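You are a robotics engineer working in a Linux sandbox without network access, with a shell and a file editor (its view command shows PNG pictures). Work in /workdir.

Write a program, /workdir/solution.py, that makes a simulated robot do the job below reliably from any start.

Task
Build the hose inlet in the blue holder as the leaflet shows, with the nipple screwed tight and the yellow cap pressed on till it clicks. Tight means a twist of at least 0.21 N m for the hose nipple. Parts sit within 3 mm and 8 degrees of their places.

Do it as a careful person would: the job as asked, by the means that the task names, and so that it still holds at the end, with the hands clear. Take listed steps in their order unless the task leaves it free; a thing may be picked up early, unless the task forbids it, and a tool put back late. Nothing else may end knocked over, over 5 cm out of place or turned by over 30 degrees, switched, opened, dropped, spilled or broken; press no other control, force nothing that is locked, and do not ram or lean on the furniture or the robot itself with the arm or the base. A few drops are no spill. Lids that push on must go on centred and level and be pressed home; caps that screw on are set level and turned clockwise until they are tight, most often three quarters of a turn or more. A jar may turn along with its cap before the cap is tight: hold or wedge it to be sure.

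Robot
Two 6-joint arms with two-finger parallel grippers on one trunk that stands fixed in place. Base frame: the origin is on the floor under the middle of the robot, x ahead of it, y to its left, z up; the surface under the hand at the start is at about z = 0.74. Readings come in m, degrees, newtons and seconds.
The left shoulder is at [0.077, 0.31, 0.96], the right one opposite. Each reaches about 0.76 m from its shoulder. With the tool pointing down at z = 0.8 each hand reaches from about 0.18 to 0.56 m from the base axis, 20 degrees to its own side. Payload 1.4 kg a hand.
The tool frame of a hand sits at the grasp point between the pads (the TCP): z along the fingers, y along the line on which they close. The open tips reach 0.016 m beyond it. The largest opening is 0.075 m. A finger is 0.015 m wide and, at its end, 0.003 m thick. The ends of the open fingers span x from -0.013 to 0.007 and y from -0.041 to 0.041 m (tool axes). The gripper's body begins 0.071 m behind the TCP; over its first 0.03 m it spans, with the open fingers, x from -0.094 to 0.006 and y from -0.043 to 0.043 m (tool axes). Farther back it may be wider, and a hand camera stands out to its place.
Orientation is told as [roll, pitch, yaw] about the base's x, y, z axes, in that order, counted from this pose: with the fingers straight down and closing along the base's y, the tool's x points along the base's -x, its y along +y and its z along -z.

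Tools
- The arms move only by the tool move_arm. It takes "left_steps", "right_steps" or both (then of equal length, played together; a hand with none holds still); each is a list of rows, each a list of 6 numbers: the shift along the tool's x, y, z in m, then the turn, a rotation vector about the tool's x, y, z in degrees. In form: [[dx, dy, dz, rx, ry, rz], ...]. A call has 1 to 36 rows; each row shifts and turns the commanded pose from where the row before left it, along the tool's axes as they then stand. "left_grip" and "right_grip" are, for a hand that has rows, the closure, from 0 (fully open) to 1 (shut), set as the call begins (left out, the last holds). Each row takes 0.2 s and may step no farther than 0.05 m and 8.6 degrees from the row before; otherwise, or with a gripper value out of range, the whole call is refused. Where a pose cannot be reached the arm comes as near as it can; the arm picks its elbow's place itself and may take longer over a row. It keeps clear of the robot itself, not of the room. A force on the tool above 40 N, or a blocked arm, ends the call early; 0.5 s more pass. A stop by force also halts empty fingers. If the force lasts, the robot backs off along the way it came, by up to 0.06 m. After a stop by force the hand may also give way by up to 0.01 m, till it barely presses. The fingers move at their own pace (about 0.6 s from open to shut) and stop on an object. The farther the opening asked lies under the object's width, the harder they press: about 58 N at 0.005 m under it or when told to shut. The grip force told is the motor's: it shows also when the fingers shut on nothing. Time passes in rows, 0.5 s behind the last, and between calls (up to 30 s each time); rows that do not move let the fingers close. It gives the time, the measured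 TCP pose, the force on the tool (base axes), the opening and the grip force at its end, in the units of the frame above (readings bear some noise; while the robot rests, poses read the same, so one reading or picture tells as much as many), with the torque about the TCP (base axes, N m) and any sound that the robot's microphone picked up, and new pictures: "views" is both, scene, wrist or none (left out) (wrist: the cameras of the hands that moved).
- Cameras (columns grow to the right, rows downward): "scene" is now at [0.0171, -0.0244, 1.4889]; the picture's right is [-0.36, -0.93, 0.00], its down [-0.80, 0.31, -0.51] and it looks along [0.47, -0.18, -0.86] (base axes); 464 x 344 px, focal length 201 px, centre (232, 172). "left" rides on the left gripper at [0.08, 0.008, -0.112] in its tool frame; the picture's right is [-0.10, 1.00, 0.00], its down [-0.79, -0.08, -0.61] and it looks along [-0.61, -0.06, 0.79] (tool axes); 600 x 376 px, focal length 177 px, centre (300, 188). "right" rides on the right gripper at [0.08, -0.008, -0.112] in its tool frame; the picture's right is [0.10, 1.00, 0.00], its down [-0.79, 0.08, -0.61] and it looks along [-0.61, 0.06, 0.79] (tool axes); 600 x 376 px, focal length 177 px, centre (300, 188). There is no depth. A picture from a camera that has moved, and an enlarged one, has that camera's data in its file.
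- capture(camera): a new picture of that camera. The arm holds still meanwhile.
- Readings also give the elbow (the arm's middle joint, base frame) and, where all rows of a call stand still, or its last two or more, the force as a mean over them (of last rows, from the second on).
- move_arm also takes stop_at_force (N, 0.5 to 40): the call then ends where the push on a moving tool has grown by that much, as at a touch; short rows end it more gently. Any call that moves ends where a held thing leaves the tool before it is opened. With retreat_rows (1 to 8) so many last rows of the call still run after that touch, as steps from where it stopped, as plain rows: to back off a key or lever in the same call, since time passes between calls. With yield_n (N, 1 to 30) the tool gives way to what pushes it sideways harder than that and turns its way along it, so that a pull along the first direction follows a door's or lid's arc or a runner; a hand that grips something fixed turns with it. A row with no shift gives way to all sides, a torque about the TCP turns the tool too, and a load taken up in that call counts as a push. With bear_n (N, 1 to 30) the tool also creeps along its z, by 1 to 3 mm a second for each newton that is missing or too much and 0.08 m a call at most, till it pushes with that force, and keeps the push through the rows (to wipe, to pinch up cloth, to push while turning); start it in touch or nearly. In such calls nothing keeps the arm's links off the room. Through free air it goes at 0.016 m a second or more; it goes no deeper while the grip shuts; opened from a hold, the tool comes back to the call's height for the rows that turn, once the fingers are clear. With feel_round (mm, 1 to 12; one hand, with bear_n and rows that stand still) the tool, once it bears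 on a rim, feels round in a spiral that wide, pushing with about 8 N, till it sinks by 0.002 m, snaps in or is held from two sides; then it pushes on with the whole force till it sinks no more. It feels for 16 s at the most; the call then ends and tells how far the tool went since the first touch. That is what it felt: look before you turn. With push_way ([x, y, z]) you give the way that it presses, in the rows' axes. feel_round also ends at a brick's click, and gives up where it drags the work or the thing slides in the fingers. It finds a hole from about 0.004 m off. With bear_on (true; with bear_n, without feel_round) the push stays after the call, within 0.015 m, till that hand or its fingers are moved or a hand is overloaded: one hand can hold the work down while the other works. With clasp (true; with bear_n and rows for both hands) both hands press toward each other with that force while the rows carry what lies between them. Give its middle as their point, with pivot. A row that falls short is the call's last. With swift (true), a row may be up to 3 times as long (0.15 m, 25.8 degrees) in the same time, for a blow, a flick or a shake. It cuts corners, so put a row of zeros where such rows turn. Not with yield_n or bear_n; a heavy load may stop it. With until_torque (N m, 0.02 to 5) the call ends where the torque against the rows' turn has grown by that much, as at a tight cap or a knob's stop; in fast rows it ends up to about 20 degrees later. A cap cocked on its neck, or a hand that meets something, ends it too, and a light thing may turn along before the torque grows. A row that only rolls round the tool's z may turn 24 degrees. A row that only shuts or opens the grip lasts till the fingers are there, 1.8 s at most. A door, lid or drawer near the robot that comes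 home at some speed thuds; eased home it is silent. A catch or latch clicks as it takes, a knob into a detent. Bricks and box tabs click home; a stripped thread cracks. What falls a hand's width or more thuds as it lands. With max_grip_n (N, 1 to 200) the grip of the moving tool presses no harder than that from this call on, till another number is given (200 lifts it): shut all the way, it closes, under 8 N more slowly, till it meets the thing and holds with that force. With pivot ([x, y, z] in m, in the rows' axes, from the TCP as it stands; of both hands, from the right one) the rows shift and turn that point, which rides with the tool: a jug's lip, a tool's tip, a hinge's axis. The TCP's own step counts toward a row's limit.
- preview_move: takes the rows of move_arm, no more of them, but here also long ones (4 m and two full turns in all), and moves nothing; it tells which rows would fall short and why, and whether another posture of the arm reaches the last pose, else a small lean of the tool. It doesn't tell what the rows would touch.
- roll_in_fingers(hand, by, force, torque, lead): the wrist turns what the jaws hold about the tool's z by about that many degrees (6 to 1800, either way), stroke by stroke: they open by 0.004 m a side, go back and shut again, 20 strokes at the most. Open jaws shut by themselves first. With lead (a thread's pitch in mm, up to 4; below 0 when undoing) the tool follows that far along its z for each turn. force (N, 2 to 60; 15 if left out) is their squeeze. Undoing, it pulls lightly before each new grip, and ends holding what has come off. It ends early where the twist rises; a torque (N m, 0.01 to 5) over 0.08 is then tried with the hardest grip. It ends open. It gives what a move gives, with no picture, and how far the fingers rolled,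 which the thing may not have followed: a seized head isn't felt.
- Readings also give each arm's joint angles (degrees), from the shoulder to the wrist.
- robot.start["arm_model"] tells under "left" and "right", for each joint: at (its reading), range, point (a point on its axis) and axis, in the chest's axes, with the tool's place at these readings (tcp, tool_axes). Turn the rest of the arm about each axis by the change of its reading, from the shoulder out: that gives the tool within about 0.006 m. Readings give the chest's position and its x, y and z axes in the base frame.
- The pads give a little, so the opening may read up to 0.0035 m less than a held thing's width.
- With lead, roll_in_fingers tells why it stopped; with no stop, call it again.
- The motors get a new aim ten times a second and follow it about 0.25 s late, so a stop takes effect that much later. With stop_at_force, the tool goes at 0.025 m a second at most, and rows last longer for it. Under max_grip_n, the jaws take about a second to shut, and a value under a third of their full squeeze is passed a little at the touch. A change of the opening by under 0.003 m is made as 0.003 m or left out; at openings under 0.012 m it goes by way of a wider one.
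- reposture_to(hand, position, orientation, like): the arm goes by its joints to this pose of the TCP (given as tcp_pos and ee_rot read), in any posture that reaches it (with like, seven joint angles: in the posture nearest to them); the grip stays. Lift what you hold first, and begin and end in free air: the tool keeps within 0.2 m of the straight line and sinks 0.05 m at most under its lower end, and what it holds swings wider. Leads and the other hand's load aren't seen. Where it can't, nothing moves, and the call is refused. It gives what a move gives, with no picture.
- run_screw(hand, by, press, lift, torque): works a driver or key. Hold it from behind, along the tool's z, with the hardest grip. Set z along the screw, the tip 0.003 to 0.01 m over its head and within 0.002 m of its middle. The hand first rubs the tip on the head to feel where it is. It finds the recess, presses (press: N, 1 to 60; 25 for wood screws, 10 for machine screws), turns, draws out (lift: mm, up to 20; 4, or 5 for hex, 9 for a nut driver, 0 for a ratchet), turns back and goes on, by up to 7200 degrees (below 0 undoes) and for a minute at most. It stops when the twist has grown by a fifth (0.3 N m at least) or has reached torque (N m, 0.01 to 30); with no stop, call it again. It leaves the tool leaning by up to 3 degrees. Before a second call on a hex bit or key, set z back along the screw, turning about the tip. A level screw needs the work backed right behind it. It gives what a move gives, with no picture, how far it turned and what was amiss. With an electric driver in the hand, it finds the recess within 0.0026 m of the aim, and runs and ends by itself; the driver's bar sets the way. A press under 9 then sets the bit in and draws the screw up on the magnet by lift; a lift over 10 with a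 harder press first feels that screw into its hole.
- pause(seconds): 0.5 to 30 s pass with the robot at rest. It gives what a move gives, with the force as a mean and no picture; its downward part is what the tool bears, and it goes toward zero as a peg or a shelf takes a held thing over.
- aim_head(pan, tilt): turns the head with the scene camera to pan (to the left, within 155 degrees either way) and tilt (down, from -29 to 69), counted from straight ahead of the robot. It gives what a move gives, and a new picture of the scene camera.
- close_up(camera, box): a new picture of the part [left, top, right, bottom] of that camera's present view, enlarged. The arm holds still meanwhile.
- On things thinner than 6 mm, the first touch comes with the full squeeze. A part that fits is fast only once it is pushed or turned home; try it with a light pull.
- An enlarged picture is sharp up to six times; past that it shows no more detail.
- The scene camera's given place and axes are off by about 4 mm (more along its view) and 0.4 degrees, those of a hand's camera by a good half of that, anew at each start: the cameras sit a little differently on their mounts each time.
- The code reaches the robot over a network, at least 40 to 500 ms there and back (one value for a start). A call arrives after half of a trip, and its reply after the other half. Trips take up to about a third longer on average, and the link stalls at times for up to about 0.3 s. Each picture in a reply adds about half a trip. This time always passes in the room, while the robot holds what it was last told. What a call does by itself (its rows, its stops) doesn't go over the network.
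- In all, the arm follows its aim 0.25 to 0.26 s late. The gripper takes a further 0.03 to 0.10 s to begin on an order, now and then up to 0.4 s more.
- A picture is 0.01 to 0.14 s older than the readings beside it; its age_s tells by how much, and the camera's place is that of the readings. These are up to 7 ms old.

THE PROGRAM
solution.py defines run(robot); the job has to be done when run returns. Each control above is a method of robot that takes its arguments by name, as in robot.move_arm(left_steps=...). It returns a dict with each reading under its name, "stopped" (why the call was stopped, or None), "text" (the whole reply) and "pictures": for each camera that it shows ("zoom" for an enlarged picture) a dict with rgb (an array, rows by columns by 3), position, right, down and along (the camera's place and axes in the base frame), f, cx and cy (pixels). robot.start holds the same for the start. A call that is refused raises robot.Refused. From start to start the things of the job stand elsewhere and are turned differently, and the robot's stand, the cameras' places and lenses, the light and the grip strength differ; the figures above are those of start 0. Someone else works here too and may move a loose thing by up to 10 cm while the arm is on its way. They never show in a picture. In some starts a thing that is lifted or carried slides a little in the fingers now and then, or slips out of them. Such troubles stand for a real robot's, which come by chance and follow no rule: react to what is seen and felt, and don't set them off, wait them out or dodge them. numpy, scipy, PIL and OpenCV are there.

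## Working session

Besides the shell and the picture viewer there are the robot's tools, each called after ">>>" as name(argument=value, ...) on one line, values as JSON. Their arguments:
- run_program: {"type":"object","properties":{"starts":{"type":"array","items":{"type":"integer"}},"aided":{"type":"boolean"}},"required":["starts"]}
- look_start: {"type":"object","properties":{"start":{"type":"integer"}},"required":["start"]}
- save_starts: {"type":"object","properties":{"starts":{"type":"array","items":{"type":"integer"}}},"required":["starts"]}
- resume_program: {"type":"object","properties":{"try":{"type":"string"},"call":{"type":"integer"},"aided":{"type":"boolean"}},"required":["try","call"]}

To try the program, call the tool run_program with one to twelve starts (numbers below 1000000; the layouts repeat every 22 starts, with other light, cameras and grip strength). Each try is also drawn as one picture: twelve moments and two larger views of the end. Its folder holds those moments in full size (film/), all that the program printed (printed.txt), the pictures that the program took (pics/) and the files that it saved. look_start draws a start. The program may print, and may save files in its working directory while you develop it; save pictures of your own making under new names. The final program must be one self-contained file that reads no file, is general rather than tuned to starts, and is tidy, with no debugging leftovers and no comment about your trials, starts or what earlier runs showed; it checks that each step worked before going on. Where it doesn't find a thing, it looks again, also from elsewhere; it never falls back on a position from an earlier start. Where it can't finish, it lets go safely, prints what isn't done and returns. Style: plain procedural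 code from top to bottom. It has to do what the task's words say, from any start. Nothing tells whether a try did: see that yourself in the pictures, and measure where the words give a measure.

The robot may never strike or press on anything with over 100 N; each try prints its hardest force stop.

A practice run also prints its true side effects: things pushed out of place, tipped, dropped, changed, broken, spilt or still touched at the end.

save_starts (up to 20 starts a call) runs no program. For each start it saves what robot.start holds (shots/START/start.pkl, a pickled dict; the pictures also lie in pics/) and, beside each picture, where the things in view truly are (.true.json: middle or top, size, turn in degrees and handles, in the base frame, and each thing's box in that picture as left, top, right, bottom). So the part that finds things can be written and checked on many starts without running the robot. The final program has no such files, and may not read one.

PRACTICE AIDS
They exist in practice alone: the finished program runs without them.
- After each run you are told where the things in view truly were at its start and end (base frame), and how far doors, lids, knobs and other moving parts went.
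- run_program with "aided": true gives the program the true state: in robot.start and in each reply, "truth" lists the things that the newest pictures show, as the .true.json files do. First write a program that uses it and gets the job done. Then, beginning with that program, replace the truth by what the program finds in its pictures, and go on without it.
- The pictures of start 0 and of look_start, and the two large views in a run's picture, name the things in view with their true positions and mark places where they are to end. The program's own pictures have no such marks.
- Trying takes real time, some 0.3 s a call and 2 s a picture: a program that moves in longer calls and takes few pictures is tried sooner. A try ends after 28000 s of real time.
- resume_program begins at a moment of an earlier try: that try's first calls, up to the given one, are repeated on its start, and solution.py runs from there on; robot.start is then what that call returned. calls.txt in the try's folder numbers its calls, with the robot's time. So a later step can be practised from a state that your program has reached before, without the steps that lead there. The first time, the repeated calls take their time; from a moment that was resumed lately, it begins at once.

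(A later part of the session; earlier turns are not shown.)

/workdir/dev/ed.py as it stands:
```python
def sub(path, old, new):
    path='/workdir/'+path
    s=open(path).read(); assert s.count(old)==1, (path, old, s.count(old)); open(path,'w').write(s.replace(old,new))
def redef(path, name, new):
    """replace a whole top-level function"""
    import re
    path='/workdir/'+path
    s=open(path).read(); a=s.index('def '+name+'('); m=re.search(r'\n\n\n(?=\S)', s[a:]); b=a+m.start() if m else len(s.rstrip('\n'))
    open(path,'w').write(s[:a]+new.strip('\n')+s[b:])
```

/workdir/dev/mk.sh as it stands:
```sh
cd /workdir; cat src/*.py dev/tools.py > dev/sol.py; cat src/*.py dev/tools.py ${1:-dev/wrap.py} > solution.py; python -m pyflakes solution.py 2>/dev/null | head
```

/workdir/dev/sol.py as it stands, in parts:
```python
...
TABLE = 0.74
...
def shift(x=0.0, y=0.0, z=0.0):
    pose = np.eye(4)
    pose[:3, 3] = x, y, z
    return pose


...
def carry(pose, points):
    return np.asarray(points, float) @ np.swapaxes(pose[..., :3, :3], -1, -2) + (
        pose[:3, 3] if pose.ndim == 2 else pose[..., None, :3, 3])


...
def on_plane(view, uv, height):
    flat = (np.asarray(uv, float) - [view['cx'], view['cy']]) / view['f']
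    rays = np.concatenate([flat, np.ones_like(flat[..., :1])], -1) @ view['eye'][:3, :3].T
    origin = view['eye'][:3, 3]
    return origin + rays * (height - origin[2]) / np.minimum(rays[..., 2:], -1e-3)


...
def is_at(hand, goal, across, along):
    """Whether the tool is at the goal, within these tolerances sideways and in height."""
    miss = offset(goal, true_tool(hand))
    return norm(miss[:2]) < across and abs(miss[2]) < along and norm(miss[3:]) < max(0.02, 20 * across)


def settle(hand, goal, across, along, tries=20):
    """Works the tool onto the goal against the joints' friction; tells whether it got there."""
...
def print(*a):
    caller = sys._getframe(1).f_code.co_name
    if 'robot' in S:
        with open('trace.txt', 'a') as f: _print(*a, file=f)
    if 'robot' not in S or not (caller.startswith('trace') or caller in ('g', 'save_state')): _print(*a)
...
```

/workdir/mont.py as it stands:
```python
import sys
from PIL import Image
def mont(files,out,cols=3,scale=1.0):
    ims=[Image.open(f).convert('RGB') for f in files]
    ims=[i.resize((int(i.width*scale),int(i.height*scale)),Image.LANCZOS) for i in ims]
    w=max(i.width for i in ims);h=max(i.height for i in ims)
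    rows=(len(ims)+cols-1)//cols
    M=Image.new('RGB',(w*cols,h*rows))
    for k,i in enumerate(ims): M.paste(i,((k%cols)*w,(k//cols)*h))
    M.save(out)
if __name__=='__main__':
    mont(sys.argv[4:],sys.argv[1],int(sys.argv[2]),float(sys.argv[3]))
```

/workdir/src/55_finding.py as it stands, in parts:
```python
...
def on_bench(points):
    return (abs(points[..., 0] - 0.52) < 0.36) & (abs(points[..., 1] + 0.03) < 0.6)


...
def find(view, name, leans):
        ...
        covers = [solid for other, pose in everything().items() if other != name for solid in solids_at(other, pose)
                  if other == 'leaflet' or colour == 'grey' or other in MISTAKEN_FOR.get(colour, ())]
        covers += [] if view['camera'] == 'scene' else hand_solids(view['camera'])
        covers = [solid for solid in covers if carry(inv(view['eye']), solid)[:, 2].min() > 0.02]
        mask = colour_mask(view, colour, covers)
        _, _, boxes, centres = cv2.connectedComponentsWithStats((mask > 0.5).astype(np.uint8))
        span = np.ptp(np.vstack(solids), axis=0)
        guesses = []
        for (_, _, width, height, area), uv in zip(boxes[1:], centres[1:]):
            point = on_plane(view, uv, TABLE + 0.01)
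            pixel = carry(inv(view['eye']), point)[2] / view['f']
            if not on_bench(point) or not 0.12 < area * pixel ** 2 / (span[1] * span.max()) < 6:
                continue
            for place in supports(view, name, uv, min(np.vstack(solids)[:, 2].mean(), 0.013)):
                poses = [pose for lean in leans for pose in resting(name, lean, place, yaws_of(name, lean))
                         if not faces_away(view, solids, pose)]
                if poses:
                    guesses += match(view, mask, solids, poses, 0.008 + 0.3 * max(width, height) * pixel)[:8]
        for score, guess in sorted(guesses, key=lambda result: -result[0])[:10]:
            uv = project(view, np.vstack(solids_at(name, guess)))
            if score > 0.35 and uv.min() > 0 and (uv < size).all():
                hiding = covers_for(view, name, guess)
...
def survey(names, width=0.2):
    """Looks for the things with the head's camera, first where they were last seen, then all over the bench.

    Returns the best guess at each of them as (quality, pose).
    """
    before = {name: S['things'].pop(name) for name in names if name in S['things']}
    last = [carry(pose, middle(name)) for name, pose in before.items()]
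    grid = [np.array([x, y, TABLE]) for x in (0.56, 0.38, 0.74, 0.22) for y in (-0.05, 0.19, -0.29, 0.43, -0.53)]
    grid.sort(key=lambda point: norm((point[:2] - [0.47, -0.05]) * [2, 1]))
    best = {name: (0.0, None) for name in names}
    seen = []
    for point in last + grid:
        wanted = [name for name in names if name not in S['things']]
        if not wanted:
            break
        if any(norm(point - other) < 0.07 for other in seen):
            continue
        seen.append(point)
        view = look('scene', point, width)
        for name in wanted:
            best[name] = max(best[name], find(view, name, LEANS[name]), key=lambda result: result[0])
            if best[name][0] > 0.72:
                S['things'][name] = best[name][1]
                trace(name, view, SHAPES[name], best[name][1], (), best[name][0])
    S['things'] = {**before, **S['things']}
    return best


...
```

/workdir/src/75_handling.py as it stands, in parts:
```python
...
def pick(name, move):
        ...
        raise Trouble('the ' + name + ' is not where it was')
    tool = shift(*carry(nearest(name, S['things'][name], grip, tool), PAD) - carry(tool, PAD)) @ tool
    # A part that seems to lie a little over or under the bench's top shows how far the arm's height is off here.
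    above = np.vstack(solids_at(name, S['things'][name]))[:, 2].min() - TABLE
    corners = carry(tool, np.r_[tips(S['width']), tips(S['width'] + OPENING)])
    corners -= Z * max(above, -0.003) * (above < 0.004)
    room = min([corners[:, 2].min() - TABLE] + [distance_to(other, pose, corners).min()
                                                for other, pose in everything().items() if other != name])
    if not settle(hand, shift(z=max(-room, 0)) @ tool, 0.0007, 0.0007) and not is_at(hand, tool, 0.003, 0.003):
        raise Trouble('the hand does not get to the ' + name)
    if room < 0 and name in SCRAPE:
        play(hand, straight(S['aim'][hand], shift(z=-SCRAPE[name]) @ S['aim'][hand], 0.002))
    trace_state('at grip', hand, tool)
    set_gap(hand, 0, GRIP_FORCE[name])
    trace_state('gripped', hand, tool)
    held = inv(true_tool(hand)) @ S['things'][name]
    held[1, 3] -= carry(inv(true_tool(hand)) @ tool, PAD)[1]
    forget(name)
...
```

```bash
cd /workdir && grep -n "cap" runs/045_start44/trace.txt | head -12 | cut -c1-220; cat src/50_calibration.py | sed -n 1,110p
```

```text
6:  [6] c8 cap scene q=0.99 
24:  [24] c54 cap scene q=0.99 
29:  [29] c78 cap scene q=0.80 
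36:  [36] c106 cap scene q=0.80 
51:  [46] c150 cap scene q=0.80 
291:Trying again: there is no way to take the cap
293:  [159] c591 cap scene q=0.99 
294:  [160] c593 sought cap left q=0.99 
295:  [161] c594 sought cap left q=0.98 
296:  plan cap cost 2.4 st 1/2 rank 0 slant 30 from [0.518 0.053 0.763] tilt 30 to [ 0.496 -0.046  0.852] tilt 30
297:  [162] c597 cap left q=1.00 [-0.1  0.1 -0.3 -0.  -0.1  0.4]
298:  [163] c600 cap left q=1.00 [-0.3  0.7 -0.7  0.1  0.  -0.4]
# ---------------------------------------------------------------- calibration
# One Kalman filter holds the holder's place, the error of each camera's mount, a shift of each
# arm and, for each joint, a fixed error and a small one (play) that changes when the joint moves.

SLOT = {'holder': slice(0, 3), 'scene': slice(3, 9),
        'left mount': slice(9, 15), 'left shift': slice(15, 18),
        'left fixed': slice(18, 24), 'left play': slice(24, 30),
        'right mount': slice(30, 36), 'right shift': slice(36, 39),
        'right fixed': slice(39, 45), 'right play': slice(45, 51)}
STATES = 51
PLAY = np.array([0.13, 0.1, 0.12, 0.18, 0.18, 0.18])


def start_calibration(start):
    arm = np.r_[spread(2.5, 0.25), 0.003, 0.003, 0.003, 0.6, 0.6, 0.8, 3.0, 2.0, 2.0, PLAY]
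    S['state'] = np.zeros(STATES)
    S['covariance'] = np.diag(np.r_[1.0, 1.0, 90.0, spread(5, 0.4), arm, arm] ** 2)
    S.update(read={}, aim={}, joints={}, gap={}, mount={}, bracket={})
    note(start)
    for hand in SIDE:
        S['mount'][hand] = S['bracket'][hand] = inv(S['read'][hand]) @ told_eye(start['pictures'][hand])
        S['aim'][hand] = S['read'][hand]
        # The joints' errors turn the hand far more than they shift it: the arm's shift makes up for them.
        q = joints_for(hand, hand_pose((0.35, 0.3 * SIDE[hand], 0.9), 0))
        coupling = np.eye(STATES)
        coupling[SLOT[hand + ' shift'], SLOT[hand + ' fixed']] = (
            tool_pose(hand, q) - tool_pose(hand, q + np.eye(6)))[:, :3, 3].T
        S['covariance'] = coupling @ S['covariance'] @ coupling.T


def note(reply):
    """Keeps the readings of a reply."""
    S['reply'] = reply
    heard = ' '.join(line for line in reply['text'].split('\n') if line.startswith('heard'))
    S['clicked'] = 'cap' in S['built'] and (S['clicked'] or 'snap' in heard or 'click' in heard)
    for hand in SIDE:
        q = np.delete(reply[hand + '_joint angles'], 2)
        kept = np.ones(STATES)
        kept[SLOT[hand + ' play']] = np.exp(-np.maximum(abs(q - S['joints'].get(hand, q)) - 0.1, 0) / 8)
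        S['state'] *= kept
        S['covariance'] *= np.outer(kept, kept)
        play = SLOT[hand + ' play']
        S['covariance'][play, play] += np.diag(PLAY ** 2 * (1 - kept[play] ** 2))
        roll, pitch, yaw = reply[hand + '_ee_rot']
        S['read'][hand] = shift(*reply[hand + '_tcp_pos']) @ turn(Z, yaw) @ turn(Y, pitch) @ turn(X, roll) @ DOWN
        S['joints'][hand] = q
        S['gap'][hand] = reply[hand + '_finger_gap']
    return reply


def told_eye(picture):
    eye = shift(*picture['position'])
    eye[:3, :3] = Rotation.from_matrix(np.array([picture[k] for k in ('right', 'down', 'along')]).T).as_matrix()
    return eye


def joint_error(hand, state=None):
    state = S['state'] if state is None else state
    return state[SLOT[hand + ' fixed']] + state[SLOT[hand + ' play']]


def arm_shift(hand, state=None):
    return shift(*(S['state'] if state is None else state)[SLOT[hand + ' shift']])


def true_tool(hand, state=None):
    q = S['joints'][hand]
    moved = arm_shift(hand, state) @ tool_pose(hand, q + joint_error(hand, state))
    return moved @ inv(tool_pose(hand, q)) @ S['read'][hand]


def read_joints(hand, pose):
    """What the motors read when the tool truly has this pose."""
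    return joints_for(hand, inv(arm_shift(hand)) @ pose) - joint_error(hand)


def true_mount(hand, state=None):
    return nudged(S['mount'][hand], (S['state'] if state is None else state)[SLOT[hand + ' mount']])


def true_eye(camera, state=None):
    if camera == 'scene':
        return nudged(S['head'], (S['state'] if state is None else state)[SLOT['scene']])
    return true_tool(camera, state) @ true_mount(camera, state)


def holder_pose(state=None):
    x, y, yaw = (S['state'] if state is None else state)[SLOT['holder']]
    return shift(x, y, TABLE) @ turn(Z, yaw)


def learn(mismatch, information, floor):
    """Updates the filter so that mismatch(state), a measured pose against its model, vanishes."""
    noise = inv(information + 1e-3 * np.eye(6)) + np.diag(floor ** 2)
    before, covariance = S['state'], S['covariance']
    state = before
    for _ in range(2):
        miss = mismatch(state)
        slope = np.array([mismatch(state + 1e-5 * axis) - miss for axis in np.eye(STATES)]).T / 1e-5
        gain = covariance @ slope.T @ inv(slope @ covariance @ slope.T + noise)
        state = before - gain @ (miss + slope @ (before - state))
    keep = np.eye(STATES) - gain @ slope
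    S['state'], S['covariance'] = state, keep @ covariance @ keep.T + gain @ noise @ gain.T


# ---------------------------------------------------------------- looking

def look(camera, point, width):
    """An enlarged picture that shows about width metres around the point."""
    lens = dict(S['lens'][camera], eye=true_eye(camera))
```

```bash
cd /workdir && cat dev/tools.py
```

```text
# ---- development only
import pickle, sys, time
np.set_printoptions(precision=3, suppress=True, linewidth=200)
MMDEG = np.array([1e3, 1e3, 1e3, 57.3, 57.3, 57.3])
DEV = dict(log=[], n=0, save=True, cap=1100, fitcap=330)
_print = print
def print(*a):
    caller = sys._getframe(1).f_code.co_name
    if 'robot' in S:
        with open('trace.txt', 'a') as f: _print(*a, file=f)
    if 'robot' not in S or not (caller.startswith('trace') or caller in ('g', 'save_state')): _print(*a)
def trace(what, view, shape, pose, covers, quality, change=None):
    DEV['n'] += 1
    print(f"  [{DEV['n']}] c{len(DEV['log'])} {what} {view['camera']} q={quality:.2f}", '' if change is None else (change*MMDEG).round(1))
    if not DEV['save']: return
    img = view['rgb'].copy()
    for _, _, places, _ in outline(view, shape, pose, covers):
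        for u, v in places: img[int(v), int(u)] = (255, 0, 255)
    cv2.putText(img, f"{DEV['n']} {what} {quality:.2f}", (4, 16), 0, 0.55, (255, 255, 0), 1)
    cv2.imwrite(f"fit_{DEV['n']:03d}.jpg", img[..., ::-1], [cv2.IMWRITE_JPEG_QUALITY, 92])
    DEV.setdefault('fits', []).append(dict(n=DEV['n'], what=what, view=dict(view), pose=pose, covers=list(covers), q=quality, call=len(DEV['log']),
        tool=None if view['camera']=='scene' else true_tool(view['camera']), holder=holder_pose()))
class Log:
    def __init__(s, robot):
        s.r = robot; s.start = robot.start; s.Refused = robot.Refused
    def __getattr__(s, n):
        f = getattr(s.r, n)
        def g(**k):
            if len(DEV['log']) > DEV['cap'] or DEV['n'] > DEV['fitcap']: raise RuntimeError('dev cap')
            r = f(**k)
            DEV['log'].append((n, k, {a: b for a, b in r.items() if a != 'pictures'}))
            odd = [l for l in r['text'].split('\n') if not l.startswith(('t:', 'left_', 'right_', 'chest', 'head pan', 'stops so far')) and 'times; it has' not in l and 'joints allow' not in l]
            if odd or r['stopped']: print(f"  c{len(DEV['log'])} {n} !!", (r['stopped'] or '')[:90], [o[:120] for o in odd if not o.startswith('stopped')])
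            return r
        return g
def dev_run(robot, main):
    t = time.process_time()
    try: main(Log(robot))
    finally:
        print('cpu', round(time.process_time() - t, 1))
        pickle.dump(dict(log=DEV['log'], fits=DEV.get('fits'), extra=DEV.get('extra'), S={k: v for k, v in S.items() if k != 'robot'}), open('log.pkl', 'wb'))
def trace_plan(name, total, n, station, grip, rank, a, b):
    print(f"  plan {name} cost {total:.1f} st {station}/{n} rank {rank} slant {np.degrees(np.arctan2(-grip[2,0],-grip[2,2])):.0f} from {a[:3,3].round(3)} tilt {angle_between(a[:3,2],-Z):.0f} to {b[:3,3].round(3)} tilt {angle_between(b[:3,2],-Z):.0f}")
def trace_note(*a):
    print(f"c{len(DEV['log'])} NOTE", *[x.round(4) if isinstance(x,np.ndarray) else round(x,4) if isinstance(x,float) else x for x in a])
def trace_state(what, hand, goal):
    r = DEV['log'][-1][2] if 'left_wrist_force' in DEV['log'][-1][2] else [l[2] for l in DEV['log'] if 'left_wrist_force' in l[2]][-1]
    print(f"  c{len(DEV['log'])} {what}: off {(offset(true_tool(hand), goal)*MMDEG).round(1)} lead {(offset(S['aim'][hand], S['read'][hand])*MMDEG).round(1)} F {r[hand+'_wrist_force']} M {r[hand+'_moment']} gap {S['gap'][hand]} grip {r[hand+'_gripper_force']}")
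def save_state(tag):
    pickle.dump({k: v for k, v in S.items() if k != 'robot'}, open(f'state_{tag}.pkl', 'wb')); print('STATE', tag, 'call', len(DEV['log']))
def resume(robot, path):
    S.clear(); S.update(pickle.load(open('/workdir/runs/' + path, 'rb'))); S['robot'] = robot; S.setdefault('clicked', False); S.setdefault('jogs', 0); S.setdefault('bracket', dict(S['mount']))
def trace_socket(name, view, shows, ring, outside):
    DEV['n'] += 1
    print(f"  [{DEV['n']}] c{len(DEV['log'])} socket {name} ring {shows[ring].mean():.2f} outside {shows[outside].mean():.3f}")
    img = view['rgb'].copy(); k = np.ones((3, 3), np.uint8)
    for m, c in ((ring, (255, 0, 255)), (outside, (0, 255, 255)), (shows, (255, 255, 255))):
        m = m.astype(np.uint8); img[(m - cv2.erode(m, k)) > 0] = c
    cv2.putText(img, f"{DEV['n']} {name} {shows[ring].mean():.2f} {shows[outside].mean():.3f}", (4, 16), 0, 0.55, (255, 255, 0), 1)
    cv2.imwrite(f"fit_{DEV['n']:03d}.jpg", img[..., ::-1], [cv2.IMWRITE_JPEG_QUALITY, 92])
    DEV.setdefault('extra', []).append((name, dict(view), built('elbow') @ shift(z=SOCKET_HEIGHT), DEV['n']))
def trace_twist(hand, goal):
    o = offset(true_tool(hand), goal) * MMDEG
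    print(f"    tw M {S['reply'][hand+'_moment'][2]:.2f} off {o[:3].round(1)} lag {o[5]:.1f} gap {S['gap'][hand]}")
def trace_press(hand, force, astray):
    print(f"    pr {force} F {S['reply'][hand+'_wrist_force']} astray {(astray*MMDEG).round(1)}")
def trace_save(steps):
    save_state(str(len(steps)))
def resume_at(robot, run_, K, call):
    """state K of a run, with the commands advanced to that call"""
    resume(robot, f'{run_}/state_{K}.pkl')
    import re
    first = int(re.search(rf'STATE {K} call (\d+)', open(f'/workdir/runs/{run_}/trace.txt').read()).group(1))
    for n, k, r in pickle.load(open(f'/workdir/runs/{run_}/log.pkl', 'rb'))['log'][first:call]:
        if n == 'move_arm':
            note(r)
            for h in SIDE:
                for row in k.get(h + '_steps', []):
                    S['aim'][h] = S['aim'][h] @ nudged(np.eye(4), np.r_[row[:3], np.radians(row[3:])])
                if h + '_steps' in k and halted(r): S['aim'][h] = S['read'][h]
def truth_of(word):
    r = S['robot'].capture(camera='scene')
    print('TRUTH', [t for t in r.get('truth', []) if word in str(t)][:2])
```

```bash
cd /workdir && python mont.py /tmp/m.png 3 0.8 runs/045_start44/fit_024.jpg runs/045_start44/fit_029.jpg runs/045_start44/fit_036.jpg && sed -n 20,55p runs/045_start44/trace.txt | cut -c1-160; sed -n 110,186p src/50_calibration.py
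```

```text
  [20] c52 board scene q=0.91 
  [21] c53 strainer scene q=0.96 
  [22] c53 nipple scene q=0.78 
  [23] c54 gasket scene q=0.85 
  [24] c54 cap scene q=0.99 
  [25] c76 board scene q=0.91 
  [26] c77 strainer scene q=0.96 
  [27] c77 nipple scene q=0.76 
  [28] c78 gasket scene q=0.86 
  [29] c78 cap scene q=0.80 
  [30] c101 sought nipple right q=0.82 
  [31] c102 sought nipple right q=0.77 
  [32] c104 board scene q=0.91 
  [33] c105 strainer scene q=0.95 
  [34] c105 nipple scene q=0.76 
  [35] c106 gasket scene q=0.86 
  [36] c106 cap scene q=0.80 
  [37] c129 sought elbow right q=0.78 
  [38] c130 sought elbow right q=0.75 
  plan elbow cost 1.3 st 1/2 rank 0 slant 15 from [ 0.297 -0.139  0.785] tilt 15 to [ 0.499 -0.054  0.805] tilt 15
  [39] c133 elbow right q=0.91 [ 2.6  0.7 -2.4  0.2 -0.1  0.1]
  [40] c137 elbow right q=0.87 [ 0.6 -0.5  0.1  0.3 -0.1 -0. ]
  c139 at grip: off [-0.   0.4  0.5  0.1 -0.2 -0.1] lead [ 0.3 -2.  -1.8 -0.5  0.1  0.3] F [-1.4, -1.5, 1.6] M [0.01, 0.05, -0.02] gap 0.0379 grip 0.0
  c140 gripped: off [ 0.1 -0.9  0.1 -0.1 -0.3  0.2] lead [ 0.1 -0.7 -1.4 -0.3  0.1  0. ] F [-0.7, -0.8, 0.9] M [-0.04, -0.02, -0.01] gap 0.025 grip 28.5
  [41] c144 held elbow right q=0.99 [ 0.  -0.2 -0.1  0.1  0.2 -0. ]
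  c145 move_arm !! stopped in row 6 (right hand): the held thing left the tool; the commanded pose is now the []
Trying again: the elbow slipped from the fingers
  [42] c148 board scene q=0.91 
  [43] c149 strainer scene q=0.95 
  [44] c149 nipple scene q=0.74 
  [45] c150 gasket scene q=0.86 
  [46] c150 cap scene q=0.80 
  [47] c151 elbow scene q=0.88 
  [48] c153 sought elbow right q=0.87 
  [49] c154 sought elbow right q=0.89 
  plan elbow cost 0.9 st 1/2 rank 0 slant 20 from [ 0.349 -0.119  0.785] tilt 20 to [ 0.497 -0.053  0.805] tilt 20
    lens = dict(S['lens'][camera], eye=true_eye(camera))
    size = np.array(lens['rgb'].shape[1::-1])
    depth = max(carry(inv(lens['eye']), point)[2], 0.03)
    box = size * np.clip(lens['f'] * width / depth / size[1], 1 / 6, 1)
    corner = np.clip(project(lens, point) - box / 2, 0, size - box)
    reply = S['robot'].close_up(camera=camera, box=[int(round(v)) for v in np.r_[corner, corner + box]])
    view = dict(reply['pictures']['zoom'], camera=camera)
    if camera != 'scene':
        # The place that is told with a picture is steadier than the tool's reading.
        told, bracket = told_eye(view), S['bracket'][camera]
        S['bracket'][camera] = nudged(bracket, 0.35 * offset(inv(S['read'][camera]) @ told, bracket))
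        S['read'][camera] = told @ inv(S['bracket'][camera])
    view['eye'] = true_eye(camera)
    return view


def hand_solids(hand, but=None):
    """What of the hand, and in it, may hide things from a camera."""
    solids = finger_solids(S['gap'][hand]) + [GRIPPER_BODY]
    if hand in S['held'] and S['held'][hand][0] != but:
        name, pose = S['held'][hand]
        solids += solids_at(name, pose)
    return [carry(true_tool(hand), solid) for solid in solids]


def everything():
    """The poses of all things that are known and not in a hand."""
    built = {name: holder_pose() @ pose for name, pose in S['built'].items()}
    return {'holder': holder_pose(), **built, **S['things']}


def covers_for(view, name, pose, skip=()):
    """The solids that may hide a thing with this pose from the camera, or blur its outline."""
    covers = [] if view['camera'] == 'scene' else hand_solids(view['camera'], name)
    point, bottom = carry(pose, middle(name)), np.vstack(solids_at(name, pose))[:, 2].min()
    sight = (point - view['eye'][:3, 3]) * [1, 1, 0]
    for other, place in everything().items():
        alike = SHAPES[name][0][0] in ('grey', SHAPES[other][0][0])
        for solid in solids_at(other, place) if other != name and other not in skip else []:
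            in_front = (solid.mean(0) - point) @ sight < 0 and solid[:, 2].max() > bottom + 0.002
            if (alike or in_front) and carry(inv(view['eye']), solid)[:, 2].min() > 0.02:
                covers.append(solid)
    return covers


def sight_holder(camera, rough=False):
    """Corrects the calibration by a picture of the holder; tells whether it was seen."""
    guess = holder_pose()
    view = look(camera, carry(guess, [0, 0, 0.015]), 0.17 if rough else 0.125)
    covers = [] if camera == 'scene' else hand_solids(camera)
    covers += [solid for name, pose in S['built'].items() for solid in solids_at(name, guess @ pose)]
    if rough:
        guess = match(view, colour_mask(view, 'blue', covers), [NEST], [guess], 0.05)[0][1]
    reaches = WIDE if rough else MEDIUM
    pose, quality, information = fit(view, SHAPES['holder'], guess, doubt_about(guess, 10, 5), covers, reaches)
    trace('holder', view, SHAPES['holder'], pose, covers, quality, offset(pose, holder_pose()))
    if quality < 0.6:
        return not rough and sight_holder(camera, rough=True)
    seen = inv(view['eye']) @ pose
    learn(lambda state: offset(true_eye(camera, state) @ seen, holder_pose(state)), information, spread(0.1, 0.06))
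    return True


def sight_fingers(hand):
    """Finds where the hand's camera sits by the outline of the open fingers."""
    view = look(hand, carry(true_tool(hand), [0, 0, -0.008]), 0.1)
    view['eye'] = true_mount(hand)
    shape = [('black', finger_solids(S['gap'][hand]), [block((-95, 20), (-90, 90), (-120, -50))])]
    pose, quality, information = fit(view, shape, np.eye(4), doubt_about(np.eye(4), 3, 0.3), (), WIDE)
    trace('fingers', view, shape, pose, (), quality, offset(pose, np.eye(4)))
    if quality < 0.7:
        return False
    seen = inv(view['eye']) @ pose
    learn(lambda state: offset(true_mount(hand, state) @ seen, np.eye(4)), information, spread(0.15, 0.15))
    return True
```

View /tmp/m.png

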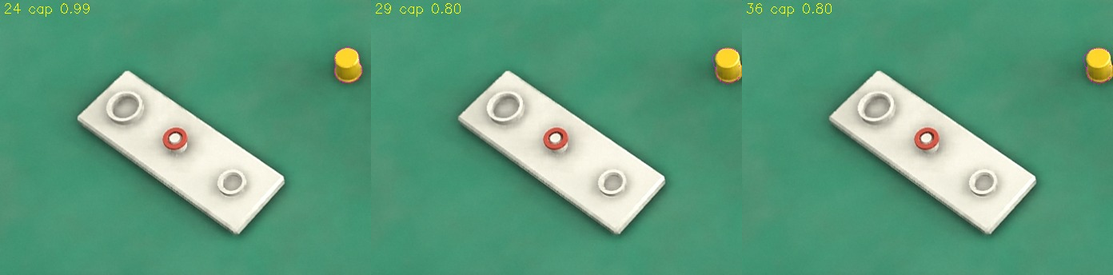

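```bash
cd /workdir && cat src/40_vision.py
```

```text
# ---------------------------------------------------------------- fitting outlines to pictures

# How far, in pixels, edges are looked for in the successive rounds of a fit.
WIDE, MEDIUM, NARROW = (24, 16, 10, 6, 4, 3), (12, 8, 5, 3, 3), (5, 4, 3, 3)


def pixels(view, points):
    """Pixel places of points given in the camera's frame."""
    return np.array([view['cx'], view['cy']]) + view['f'] * points[..., :2] / np.maximum(points[..., 2:], 1e-3)


def project(view, points):
    return pixels(view, carry(inv(view['eye']), points))


def on_plane(view, uv, height):
    flat = (np.asarray(uv, float) - [view['cx'], view['cy']]) / view['f']
    rays = np.concatenate([flat, np.ones_like(flat[..., :1])], -1) @ view['eye'][:3, :3].T
    origin = view['eye'][:3, 3]
    return origin + rays * (height - origin[2]) / np.minimum(rays[..., 2:], -1e-3)


def tone(colour, rgb):
    """How much the pixels look like that colour rather than like its surroundings."""
    r, g, b = np.moveaxis(np.log(rgb + np.float32(10)), -1, 0)
    if colour == 'yellow':
        return np.clip(r - b, -0.3, 0.7)
    if colour == 'blue':
        return 1.5 * np.clip(b - (r + g) / 2, 0.15, 0.8)
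    if colour == 'red':
        return np.clip(np.minimum(r - g, r - 2 * g + b), 0.0, 0.7)
    if colour == 'grey':
        return -1.5 * np.clip(g - r, 0.0, 0.5)
    if colour == 'white':
        return np.minimum(r, b)
    if colour == 'black':
        return -np.clip(g - r, 0.1, 0.5) - 0.5 * g
    if colour == 'dark':
        return -0.7 * np.maximum(r, np.maximum(g, b))
    return 0.23 * (r + g + b)


def hull(uv):
    corners = cv2.convexHull(uv.astype(np.float32), returnPoints=False).ravel()
    sides = np.roll(uv[corners], -1, 0) - uv[corners]
    lengths = np.maximum(norm(sides, axis=1), 1e-9)
    return corners, lengths, np.c_[sides[:, 1], -sides[:, 0]] / lengths[:, None]


def bounds(uv):
    """The half planes that enclose the points, as rows (normal, distance)."""
    corners, lengths, normals = hull(uv)
    return np.c_[normals, -(uv[corners] * normals).sum(1)][lengths > 0.05]


def beyond(planes, uv):
    return (uv @ planes[:, :2].T + planes[:, 2]).max(1) if len(planes) else np.full(len(uv), np.inf)


def is_flat(solids):
    return np.ptp(solids[0][:, 2]) < 1e-4


def faces_away(view, solids, pose):
    """A flat patch shows only from above."""
    return is_flat(solids) and carry(inv(pose), view['eye'][:3, 3])[2] < solids[0][0, 2] + 0.015


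def outline(view, shape, pose, covers):
    """For each patch, points along its visible outline: (colour, points, pixels, normals)."""
    size = np.array(view['rgb'].shape[1::-1])
    to_eye = inv(view['eye']) @ pose
    covers = [(solid[:, 2].max(), norm(solid.mean(0) - view['eye'][:3, 3]), bounds(project(view, solid)))
              for solid in covers]
    for colour, solids, fronts in shape:
        if faces_away(view, solids, pose):
            continue
        flats = [pixels(view, carry(to_eye, solid)) for solid in solids]
        own = [bounds(uv) for uv in flats]
        # A flat patch lies within its thing, so that what is below or behind it does not blur its outline.
        lowest, farthest = carry(pose, solids[0])[:, 2].min(), norm(carry(to_eye, solids[0]), axis=1).max()
        hiding = [planes for top, distance, planes in covers
                  if not is_flat(solids) or top > lowest + 0.002 and distance < farthest + 0.008]
        hiding += [bounds(pixels(view, carry(to_eye, solid))) for solid in fronts]
        for solid, uv, planes in zip(solids, flats, own):
            corners, lengths, normals = hull(uv)
            ends = np.cumsum(lengths)
            along = np.arange(1.0, min(ends[-1], 4000), np.clip(ends[-1] / 80, 2, 4))
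            side = np.searchsorted(ends, along)
            back = ((ends[side] - along) / lengths[side])[:, None]
            points = solid[corners[side]] * back + solid[np.roll(corners, -1)[side]] * (1 - back)
            places, normals = pixels(view, carry(to_eye, points)), normals[side]
            keep = ((places > 3) & (places < size - 3)).all(1)
            for other in own:
                if other is not planes:
                    keep &= beyond(other, places + 1.5 * normals) > 1
            for other in hiding:
                keep &= beyond(other, places) > 3
            if keep.any():
                yield colour, points[keep], places[keep], normals[keep]


def find_edges(image, colour, places, normals, reach):
    """Along each normal: where the colour ends, to a fraction of a pixel, and how clearly."""
    steps = np.arange(-reach - 4, reach + 5, dtype=float)
    profile = 0
    for aside in (-1.3, 0, 1.3):
        line = places + aside * normals[:, ::-1] * [-1, 1] - 0.5
        line = (line[:, None] + steps[:, None] * normals[:, None]).astype(np.float32)
        profile = profile + cv2.remap(image, line, None, cv2.INTER_LINEAR, borderMode=cv2.BORDER_REPLICATE) / 3
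    level = np.log(profile + 10) if colour == 'any' else tone(colour, profile)
    drop = (level[:, 2:-6] + level[:, 3:-5] - level[:, 5:-3] - level[:, 6:-2]) / 2
    if colour == 'any':
        drop = np.minimum(abs(drop).max(2), 0.3)
    best = np.argmax(drop * (1 - 0.4 * (steps[4:-4] / reach) ** 2), 1)
    rows = np.arange(len(places))
    window = profile[rows[:, None], best[:, None] + np.arange(1, 8)]
    contrast = window[:, -2:].mean(1) - window[:, :2].mean(1)
    slope = np.maximum(np.einsum('ijk,ik->ij', np.diff(window, axis=1), contrast), 0) ** 2 + 1e-9
    distance = steps[4:-4][best] + slope @ np.arange(-2.5, 3) / slope.sum(1)
    return distance, np.clip((drop[rows, best] - 0.08) / 0.15, 0, 1)


def doubt_about(pose, millimetres, degrees, frame=None):
    """The covariance of a pose that may be shifted along and turned about the axes of a frame."""
    frame = shift(*pose[:3, 3]) if frame is None else frame
    axes = frame[:3, :3]
    root = np.block([[axes, np.cross(axes.T, pose[:3, 3] - frame[:3, 3]).T], [np.zeros((3, 3)), axes]])
    root = root * spread(np.array(millimetres), np.array(degrees))
    return root @ root.T


def fit(view, shape, guess, doubt, covers=(), reaches=MEDIUM):
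    """Fits the shape's pose to the picture's edges. doubt is the guess's covariance.

    Returns the pose, the share of the outline that lies on edges, and the information matrix.
    """
    image = view['rgb'].astype(np.float32)
    to_eye = inv(view['eye'])
    prior = inv(doubt)
    pose = guess
    for reach in reaches:
        found = [(points, places, normals, *find_edges(image, colour, places, normals, reach))
                 for colour, points, places, normals in outline(view, shape, pose, covers)]
        if sum(len(patch[0]) for patch in found) < 12:
            return guess, 0.0, prior
        points, places, normals, distance, clear = map(np.concatenate, zip(*found))
        edge = (places * normals).sum(1) + distance
        for scale in (reach / 2, reach / 3, reach / 5):
            placed = carry(pose, points)
            seen = carry(to_eye, placed)
            miss = edge - (pixels(view, seen) * normals).sum(1)
            slope = np.c_[normals, -(normals * seen[:, :2]).sum(1) / seen[:, 2]]
            slope = slope * view['f'] / seen[:, 2:] @ to_eye[:3, :3]
            slope = np.c_[slope, np.cross(placed - pose[:3, 3], slope)]
            weight = clear / (1 + (miss / scale) ** 2) ** 2 / (2 * scale) ** 2
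            information = slope.T @ (slope * weight[:, None])
            pull = slope.T @ (weight * miss) - prior @ offset(pose, guess)
            pose = nudged(pose, np.linalg.solve(information + prior, pull))
    return pose, float(np.mean(clear * (abs(miss) < 1.5))), information


def paint(size, flats):
    picture = np.zeros(size, np.uint8)
    for uv in flats:
        corners = cv2.convexHull(np.clip(uv - 0.5, -3000, 3000).astype(np.float32))
        cv2.fillConvexPoly(picture, np.round(corners * 8).astype(np.int32), 1, shift=3)
    return picture


def colour_mask(view, colour, covers):
    """1 where the picture has the colour, 0 where it has not, and between them where it is covered."""
    low, high = {'yellow': (0.1, 0.45), 'blue': (0.45, 0.8), 'red': (0.2, 0.4), 'grey': (-0.55, -0.3),
                 'white': (0.6, 0.9), 'dark': (0.5, 0.8)}[colour]
    level = tone(colour, view['rgb'])
    if colour in ('white', 'dark'):
        level -= np.median(level[tone('grey', view['rgb']) <= np.percentile(tone('grey', view['rgb']), 20)])
    mask = np.clip((level - low) / (high - low), 0, 1)
    return np.where(paint(mask.shape, [project(view, solid) for solid in covers]), np.float32(0.4), mask)


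def match(view, mask, solids, poses, radius, level=True):
    """Slides the silhouette of each pose over the mask by up to radius, keeping its height or its distance.

    Returns (score, pose) pairs, best first; 1 means all of that colour inside and none around.
    """
    corners = np.vstack(solids)
    depth = carry(inv(view['eye']) @ poses[0], corners.mean(0))[2]
    scale = min(1.0, 45 * depth / (view['f'] * norm(np.ptp(corners, axis=0))))
    mask = cv2.resize(mask, None, fx=scale, fy=scale, interpolation=cv2.INTER_AREA)
    slide, half = int(min(radius * view['f'] / depth, 600) * scale) + 1, 50
    results = []
    for pose in poses:
        centre = carry(pose, corners.mean(0))
        anchor = project(view, centre) * scale
        inside = paint((2 * half, 2 * half), [project(view, carry(pose, solid)) * scale - anchor + half
                                              for solid in solids])
        around = cv2.dilate(inside, np.ones((7, 7), np.uint8)) - cv2.dilate(inside, np.ones((3, 3), np.uint8))
        kernel = (inside / max(inside.sum(), 1) - around / max(around.sum(), 1)).astype(np.float32)
        window = cv2.warpAffine(mask, np.c_[np.eye(2), half + slide - anchor], (2 * (half + slide),) * 2)
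        _, score, _, place = cv2.minMaxLoc(cv2.matchTemplate(window, kernel, cv2.TM_CCORR))
        uv = (anchor + place - slide) / scale
        if level:
            move = on_plane(view, uv, centre[2]) - centre
        else:
            move = view['eye'][:3, :2] @ (uv - anchor / scale) * depth / view['f']
        results.append((score, shift(*move) @ pose))
    return sorted(results, key=lambda result: -result[0])
```

```bash
cd /workdir && python - <<'E'
import sys; sys.path.insert(0,'dev')
from ed import *
sub('src/55_finding.py', """        for (_, _, width, height, area), uv in zip(boxes[1:], centres[1:]):
            point = on_plane(view, uv, TABLE + 0.01)
            pixel = carry(inv(view['eye']), point)[2] / view['f']
            if not on_bench(point) or not 0.12 < area * pixel ** 2 / (span[1] * span.max()) < 6:
                continue
""", """        for (left, top, width, height, area), uv in zip(boxes[1:], centres[1:]):
            point = on_plane(view, uv, TABLE + 0.01)
            pixel = carry(inv(view['eye']), point)[2] / view['f']
            cut_off = min(left, top, *(size - [left + width, top + height])) < 8
            if cut_off or not on_bench(point) or not 0.12 < area * pixel ** 2 / (span[1] * span.max()) < 6:
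                continue
""")
sub('src/75_handling.py', """    if not settle(hand, shift(z=max(-room, 0)) @ tool, 0.0007, 0.0007) and not is_at(hand, tool, 0.003, 0.003):
""", """    # Rather a little too low than too high: after a step upward the arm creeps on while the fingers shut.
    goal = shift(z=max(-room, 0) - 0.0005) @ tool
    if not settle(hand, goal, 0.0007, 0.0011) and not is_at(hand, tool, 0.003, 0.003):
""")
E
sh dev/mk.sh && cat dev/fake.py | head -50 && time python dev/fake.py 0 1 2 3 4 5 6 7 8 9 2>&1 | tail -40
```

```text
import sys; sys.path.insert(0,'dev')
from sol import *
import sol
class Fake:
    def __init__(s,n):
        s.D=pickle.load(open(f'dev/mosaic/{n}.pkl','rb')); s.start=s.D['start']; s.n=0
    def aim_head(s,**k): return s.D['reply']
    def close_up(s,camera,box):
        s.n+=1
        p=s.D['pic']; x0,y0,x1,y1=box; k=min(464/(x1-x0),344/(y1-y0))
        crop=s.D['M'][6*y0:6*y1,6*x0:6*x1]
        rgb=cv2.resize(crop,None,fx=k/6,fy=k/6,interpolation=cv2.INTER_AREA)
        return {'pictures':{'zoom':dict(p,rgb=rgb,f=p['f']*k,cx=(p['cx']-x0)*k,cy=(p['cy']-y0)*k)}}
NAMES={'board':'inlet parts board','elbow':'inlet elbow','nipple':'hose nipple','cap':'dust cap','gasket':'fibre gasket','strainer':'mesh strainer'}
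def setup(n):
    r=Fake(n); S.clear(); S.update(robot=r,held={},things={},built={},failed=[],lens=dict(r.start['pictures'])); start_calibration(r.start)
    return r
if __name__=='__main__':
    import os; os.makedirs('/tmp/fk',exist_ok=True)
    out={}
    for n in map(int,sys.argv[1:]) if len(sys.argv)>1 else range(20):
        r=setup(n); Q={}
        def tr(what,view,shape,pose,covers,q,change=None):
            Q[what]=q; img=view['rgb'].copy()
            for _,_,pl,_ in outline(view,shape,pose,covers):
                for u,v in pl: img[int(v),int(u)]=(255,0,255)
            cv2.imwrite(f'/tmp/fk/{n}_{what}.png',img[...,::-1])
        sol.trace=tr
        t=time.process_time(); find_fixtures(); survey(['board'],0.55); survey(list(NAMES)[1:])
        line=f"{n:2d} pics {r.n} cpu {time.process_time()-t:.1f} leaf {Q['leaflet']:.2f} H {Q['holder']:.2f} {S['state'][:3].round(3)}"
        for k,v in NAMES.items():
            if k not in S['things']: line+=f' | {k} MISSING'; continue
            P=S['things'][k]; e=norm(carry(P,middle(k))-r.D['truth'][v]['centre'])*1000 if v in r.D['truth'] else -1
            line+=f" | {k[:3]} {Q.get(k,0):.2f} {e:.0f}mm {angle_between(P[:3,2],Z):.0f}"
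        print(line); out[n]=dict(things=dict(S['things']),state=S['state'].copy())

 0 pics 6 cpu 1.7 leaf 1.00 H 0.85 [  0.503  -0.057 -89.713] | boa 0.88 9mm 0 | elb 0.88 9mm 0 | nip 0.78 8mm 89 | cap 0.98 8mm 0 | gas 0.82 7mm 0 | str 0.94 9mm 0
 1 pics 6 cpu 1.4 leaf 0.72 H 0.86 [  0.448   0.002 -89.719] | boa 0.90 4mm 0 | elb 0.86 3mm 0 | nip 0.87 4mm 90 | cap 0.99 2mm 0 | gas 0.85 3mm 0 | str 0.96 3mm 0
 2 pics 8 cpu 1.7 leaf 1.00 H 0.96 [  0.448  -0.002 -90.247] | boa 0.89 4mm 0 | elb 0.89 3mm 0 | nip 0.83 3mm 90 | cap 0.98 3mm 0 | gas 0.85 2mm 0 | str 0.97 4mm 0
 3 pics 8 cpu 2.1 leaf 1.00 H 0.86 [  0.559  -0.098 -89.86 ] | boa 0.88 12mm 0 | elb 0.92 9mm 0 | nip 0.93 11mm 88 | cap 0.99 10mm 0 | gas 0.85 8mm 0 | str 0.96 10mm 0
 4 pics 10 cpu 1.7 leaf 1.00 H 0.96 [  0.447   0.055 -90.138] | boa 0.91 7mm 0 | elb 0.90 6mm 0 | nip 0.91 6mm 89 | cap 0.99 6mm 0 | gas 0.85 6mm 0 | str 0.94 5mm 0
 5 pics 9 cpu 2.5 leaf 1.00 H 0.96 [  0.506   0.004 -90.045] | boa 0.90 11mm 0 | elb 0.93 7mm 0 | nip 0.86 8mm 89 | cap 0.99 7mm 0 | gas 0.87 8mm 0 | str 0.94 7mm 0
 6 pics 9 cpu 1.9 leaf 1.00 H 0.83 [  0.448  -0.056 -89.943] | boa 0.80 6mm 0 | elb 0.92 8mm 0 | nip 0.89 6mm 90 | cap 0.98 6mm 0 | gas 0.83 6mm 0 | str 0.95 7mm 0
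 7 pics 9 cpu 1.4 leaf 1.00 H 0.88 [  0.505  -0.043 -89.516] | boa 0.80 10mm 0 | elb 0.86 8mm 0 | nip 0.77 10mm 87 | cap 0.98 8mm 0 | gas 0.84 8mm 0 | str 0.93 7mm 0
 8 pics 6 cpu 1.6 leaf 0.79 H 0.82 [  0.502  -0.05  -89.901] | boa 0.79 6mm 0 | elb 0.86 4mm 0 | nip 0.87 3mm 89 | cap 0.99 2mm 0 | gas 0.83 2mm 0 | str 0.93 2mm 0
 9 pics 23 cpu 1.9 leaf 0.78 H 0.97 [  0.494  -0.04  -89.563] | boa 0.92 11mm 0 | elbow MISSING | nip 0.83 12mm 89 | cap 0.99 11mm 0 | gas 0.85 12mm 0 | str 0.90 14mm 0
real	0m18.383s
user	0m18.422s
sys	0m0.249s
```

```bash
cd /workdir && python dev/fake.py 10 11 12 13 14 15 16 17 18 19 2>&1 | cut -c1-220; cp dev/sol.py /tmp/sol_new.py; sed -i 's/< 8$/< -8/' dev/sol.py; python dev/fake.py 9 | cut -c1-220; cp /tmp/sol_new.py dev/sol.py; python - <<'E'
import pickle
D=pickle.load(open('/workdir/dev/mosaic/9.pkl','rb'))
for k,v in D['truth'].items(): print(k, v['centre'])
E
```

```text
10 pics 9 cpu 1.8 leaf 1.00 H 0.85 [  0.461  -0.152 -89.586] | boa 0.93 14mm 0 | elb 0.85 12mm 0 | nip 0.75 13mm 90 | cap 0.98 13mm 0 | gas 0.83 11mm 0 | str 0.93 10mm 0
11 pics 7 cpu 1.5 leaf 1.00 H 0.91 [  0.502  -0.101 -89.482] | boa 0.91 5mm 0 | elb 0.91 2mm 0 | nip 0.89 2mm 88 | cap 0.99 4mm 0 | gas 0.83 2mm 0 | str 0.96 4mm 0
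12 pics 7 cpu 2.3 leaf 0.93 H 0.81 [  0.463  -0.152 -89.838] | boa 0.87 14mm 0 | elb 0.91 12mm 0 | nip 0.81 14mm 89 | cap 0.99 13mm 0 | gas 0.85 12mm 0 | str 0.91 14mm 0
13 pics 6 cpu 1.5 leaf 1.00 H 0.84 [  0.45   -0.053 -89.859] | boa 0.90 4mm 0 | elb 0.91 3mm 0 | nip 0.84 4mm 103 | cap 0.99 4mm 0 | gas 0.86 2mm 0 | str 0.95 3mm 0
14 pics 13 cpu 1.9 leaf 0.64 H 0.96 [  0.457   0.05  -89.966] | boa 0.84 8mm 0 | elb 0.94 6mm 0 | nip 0.92 7mm 105 | cap 0.99 7mm 0 | gas 0.86 6mm 0 | str 0.94 7mm 0
15 pics 9 cpu 1.6 leaf 1.00 H 0.95 [  0.452   0.051 -89.907] | boa 0.91 5mm 0 | elb 0.86 2mm 0 | nip 0.85 4mm 90 | cap 0.99 2mm 0 | gas 0.84 2mm 0 | str 0.95 4mm 0
16 pics 7 cpu 2.6 leaf 0.98 H 0.83 [  0.45   -0.15  -89.377] | boa 0.91 3mm 0 | elb 0.90 0mm 0 | nip 0.84 1mm 90 | cap 0.98 3mm 0 | gas 0.83 2mm 0 | str 0.95 2mm 0
17 pics 9 cpu 2.0 leaf 0.99 H 0.81 [  0.5    -0.152 -89.685] | boa 0.88 3mm 0 | elb 0.89 2mm 0 | nip 0.82 2mm 92 | cap 0.99 3mm 0 | gas 0.85 1mm 0 | str 0.73 18mm 74
18 pics 9 cpu 1.8 leaf 1.00 H 0.78 [  0.542  -0.095 -89.25 ] | boa 0.90 10mm 0 | elb 0.88 9mm 0 | nip 0.88 10mm 88 | cap 0.99 7mm 0 | gas 0.85 11mm 0 | str 0.92 8mm 0
19 pics 13 cpu 2.1 leaf 0.78 H 0.92 [  0.46   -0.107 -89.727] | boa 0.88 -1mm 0 | elb 0.91 16mm 0 | nip 0.87 11mm 90 | cap 0.99 13mm 0 | gas 0.85 11mm 0 | str 0.95 12mm 0
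 9 pics 9 cpu 2.7 leaf 0.78 H 0.97 [  0.494  -0.04  -89.563] | boa 0.92 11mm 0 | elb 0.88 10mm 0 | nip 0.83 12mm 89 | cap 0.99 11mm 0 | gas 0.86 12mm 0 | str 0.90 14mm 0
inlet elbow [0.552, -0.409, 0.761]
mesh strainer [0.538, 0.152, 0.747]
fibre gasket [0.389, 0.064, 0.761]
hose nipple [0.442, 0.108, 0.753]
dust cap [0.481, -0.151, 0.75]
inlet parts board [0.389, 0.064, 0.751]
```

```bash
cd /workdir && python - <<'E'
import sys; sys.path.insert(0,'dev')
from ed import *
sub('src/55_finding.py', """    grid = [np.array([x, y, TABLE]) for x in (0.56, 0.38, 0.74, 0.22) for y in (-0.05, 0.19, -0.29, 0.43, -0.53)]
""", """    grid = [np.array([x, y, TABLE]) for x in (0.55, 0.39, 0.71, 0.24) for y in np.arange(-0.59, 0.5, 0.18)]
""")
E
sh dev/mk.sh && python dev/fake.py 2>&1 | cut -c1-12,58-220
```

```text
 0 pics 7 cp13] | boa 0.88 9mm 0 | elb 0.88 9mm 0 | nip 0.78 8mm 89 | cap 0.99 8mm 0 | gas 0.83 7mm 0 | str 0.94 9mm 0
 1 pics 10 c719] | boa 0.90 4mm 0 | elb 0.85 3mm 0 | nip 0.86 4mm 90 | cap 0.99 2mm 0 | gas 0.85 3mm 0 | str 0.95 3mm 0
 2 pics 9 cp47] | boa 0.88 4mm 0 | elb 0.90 3mm 0 | nip 0.83 3mm 90 | cap 0.99 3mm 0 | gas 0.85 2mm 0 | str 0.97 4mm 0
 3 pics 9 cp6 ] | boa 0.88 12mm 0 | elb 0.91 9mm 0 | nip 0.92 11mm 88 | cap 0.98 10mm 0 | gas 0.85 8mm 0 | str 0.96 10mm 0
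 4 pics 14 c138] | boa 0.90 7mm 0 | elb 0.90 6mm 0 | nip 0.91 6mm 89 | cap 0.99 6mm 0 | gas 0.85 6mm 0 | str 0.94 5mm 0
 5 pics 9 cp45] | boa 0.90 11mm 0 | elb 0.93 7mm 0 | nip 0.85 8mm 90 | cap 0.99 7mm 0 | gas 0.86 8mm 0 | str 0.94 8mm 0
 6 pics 8 cp43] | boa 0.80 6mm 0 | elb 0.92 8mm 0 | nip 0.89 6mm 90 | cap 0.98 6mm 0 | gas 0.83 6mm 0 | str 0.93 7mm 0
 7 pics 9 cp16] | boa 0.82 10mm 0 | elb 0.85 8mm 0 | nip 0.77 10mm 87 | cap 0.99 8mm 0 | gas 0.84 8mm 0 | str 0.93 7mm 0
 8 pics 7 cp01] | boa 0.80 6mm 0 | elb 0.89 4mm 0 | nip 0.87 3mm 89 | cap 0.99 2mm 0 | gas 0.83 2mm 0 | str 0.93 2mm 0
 9 pics 13 c563] | boa 0.92 11mm 0 | elb 0.87 10mm 0 | nip 0.84 12mm 89 | cap 0.99 11mm 0 | gas 0.86 12mm 0 | str 0.92 13mm 0
10 pics 6 cp86] | boa 0.92 14mm 0 | elb 0.85 12mm 0 | nip 0.77 13mm 90 | cap 0.98 13mm 0 | gas 0.83 11mm 0 | str 0.92 10mm 0
11 pics 15 c482] | boa 0.91 5mm 0 | elb 0.92 2mm 0 | nip 0.90 2mm 88 | cap 0.99 4mm 0 | gas 0.83 2mm 0 | str 0.96 4mm 0
12 pics 12 c838] | boa 0.87 14mm 0 | elb 0.91 12mm 0 | nip 0.81 14mm 89 | cap 0.99 13mm 0 | gas 0.85 13mm 0 | str 0.90 14mm 0
13 pics 7 cp59] | boa 0.90 4mm 0 | elb 0.91 3mm 0 | nip 0.85 4mm 103 | cap 0.99 4mm 0 | gas 0.86 2mm 0 | str 0.95 3mm 0
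14 pics 13 c966] | boa 0.83 8mm 0 | elb 0.94 6mm 0 | nip 0.92 7mm 105 | cap 0.99 7mm 0 | gas 0.86 6mm 0 | str 0.95 7mm 0
15 pics 10 c907] | boa 0.91 5mm 0 | elb 0.84 2mm 0 | nip 0.84 4mm 89 | cap 0.98 2mm 0 | gas 0.84 2mm 0 | str 0.95 4mm 0
16 pics 6 cp77] | boa 0.91 3mm 0 | elb 0.89 0mm 0 | nip 0.83 2mm 110 | cap 0.98 3mm 0 | gas 0.83 2mm 0 | str 0.95 2mm 0
17 pics 8 cp85] | boa 0.88 3mm 0 | elb 0.89 2mm 0 | nip 0.82 2mm 91 | cap 0.99 3mm 0 | gas 0.85 1mm 0 | str 0.73 18mm 75
18 pics 8 cp5 ] | boa 0.90 10mm 0 | elb 0.89 9mm 0 | nip 0.88 10mm 88 | cap 0.98 6mm 98 | gas 0.85 11mm 0 | str 0.92 8mm 0
19 pics 13 c727] | boa 0.88 -1mm 0 | elb 0.91 16mm 0 | nip 0.87 11mm 90 | cap 0.99 13mm 0 | gas 0.85 11mm 0 | str 0.96 11mm 0
```

```bash
cd /workdir && python - <<'E'
import pickle
for n in (16,18):
    D=pickle.load(open(f'/workdir/dev/mosaic/{n}.pkl','rb'))
    for k,v in D['truth'].items():
        if k in('dust cap','hose nipple'): print(n,k, v)
E
grep -n "LEANS" -A6 src/30_shapes.py | head -50; python mont.py /tmp/m.png 3 1.0 /tmp/fk/18_cap.png /tmp/fk/16_nipple.png /tmp/fk/17_strainer.png
```

```text
16 hose nipple {'name': 'hose nipple', 'centre': [0.525, -0.102, 0.753], 'size': [0.03, 0.026, 0.052], 'yaw': -39.0, 'tilt': 90, 'foot_top_z': [0.74, 0.766]}
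16 dust cap {'name': 'dust cap', 'centre': [0.415, -0.375, 0.75], 'size': [0.02, 0.019, 0.021], 'yaw': -7.0, 'tilt': 0, 'foot_top_z': [0.74, 0.761]}
18 hose nipple {'name': 'hose nipple', 'centre': [0.675, -0.01, 0.753], 'size': [0.03, 0.026, 0.052], 'yaw': 2.0, 'tilt': 90, 'foot_top_z': [0.74, 0.766]}
18 dust cap {'name': 'dust cap', 'centre': [0.546, -0.341, 0.75], 'size': [0.02, 0.019, 0.021], 'yaw': -118.0, 'tilt': 0, 'foot_top_z': [0.74, 0.761]}
72:LEANS = {'board': [np.eye(4)],
73-         'elbow': [np.eye(4), turn(X, 90), turn(X, -90), turn(Y, -90), turn(Y, 180)],
74-         'strainer': [np.eye(4), turn(Y, 180), turn(Y, 76.5)],
75-         'gasket': [np.eye(4)],
76-         'nipple': [np.eye(4), turn(Y, 90), turn(Y, 104)],
77-         'cap': [np.eye(4), turn(Y, 180), turn(Y, 94.5)]}
78-
```

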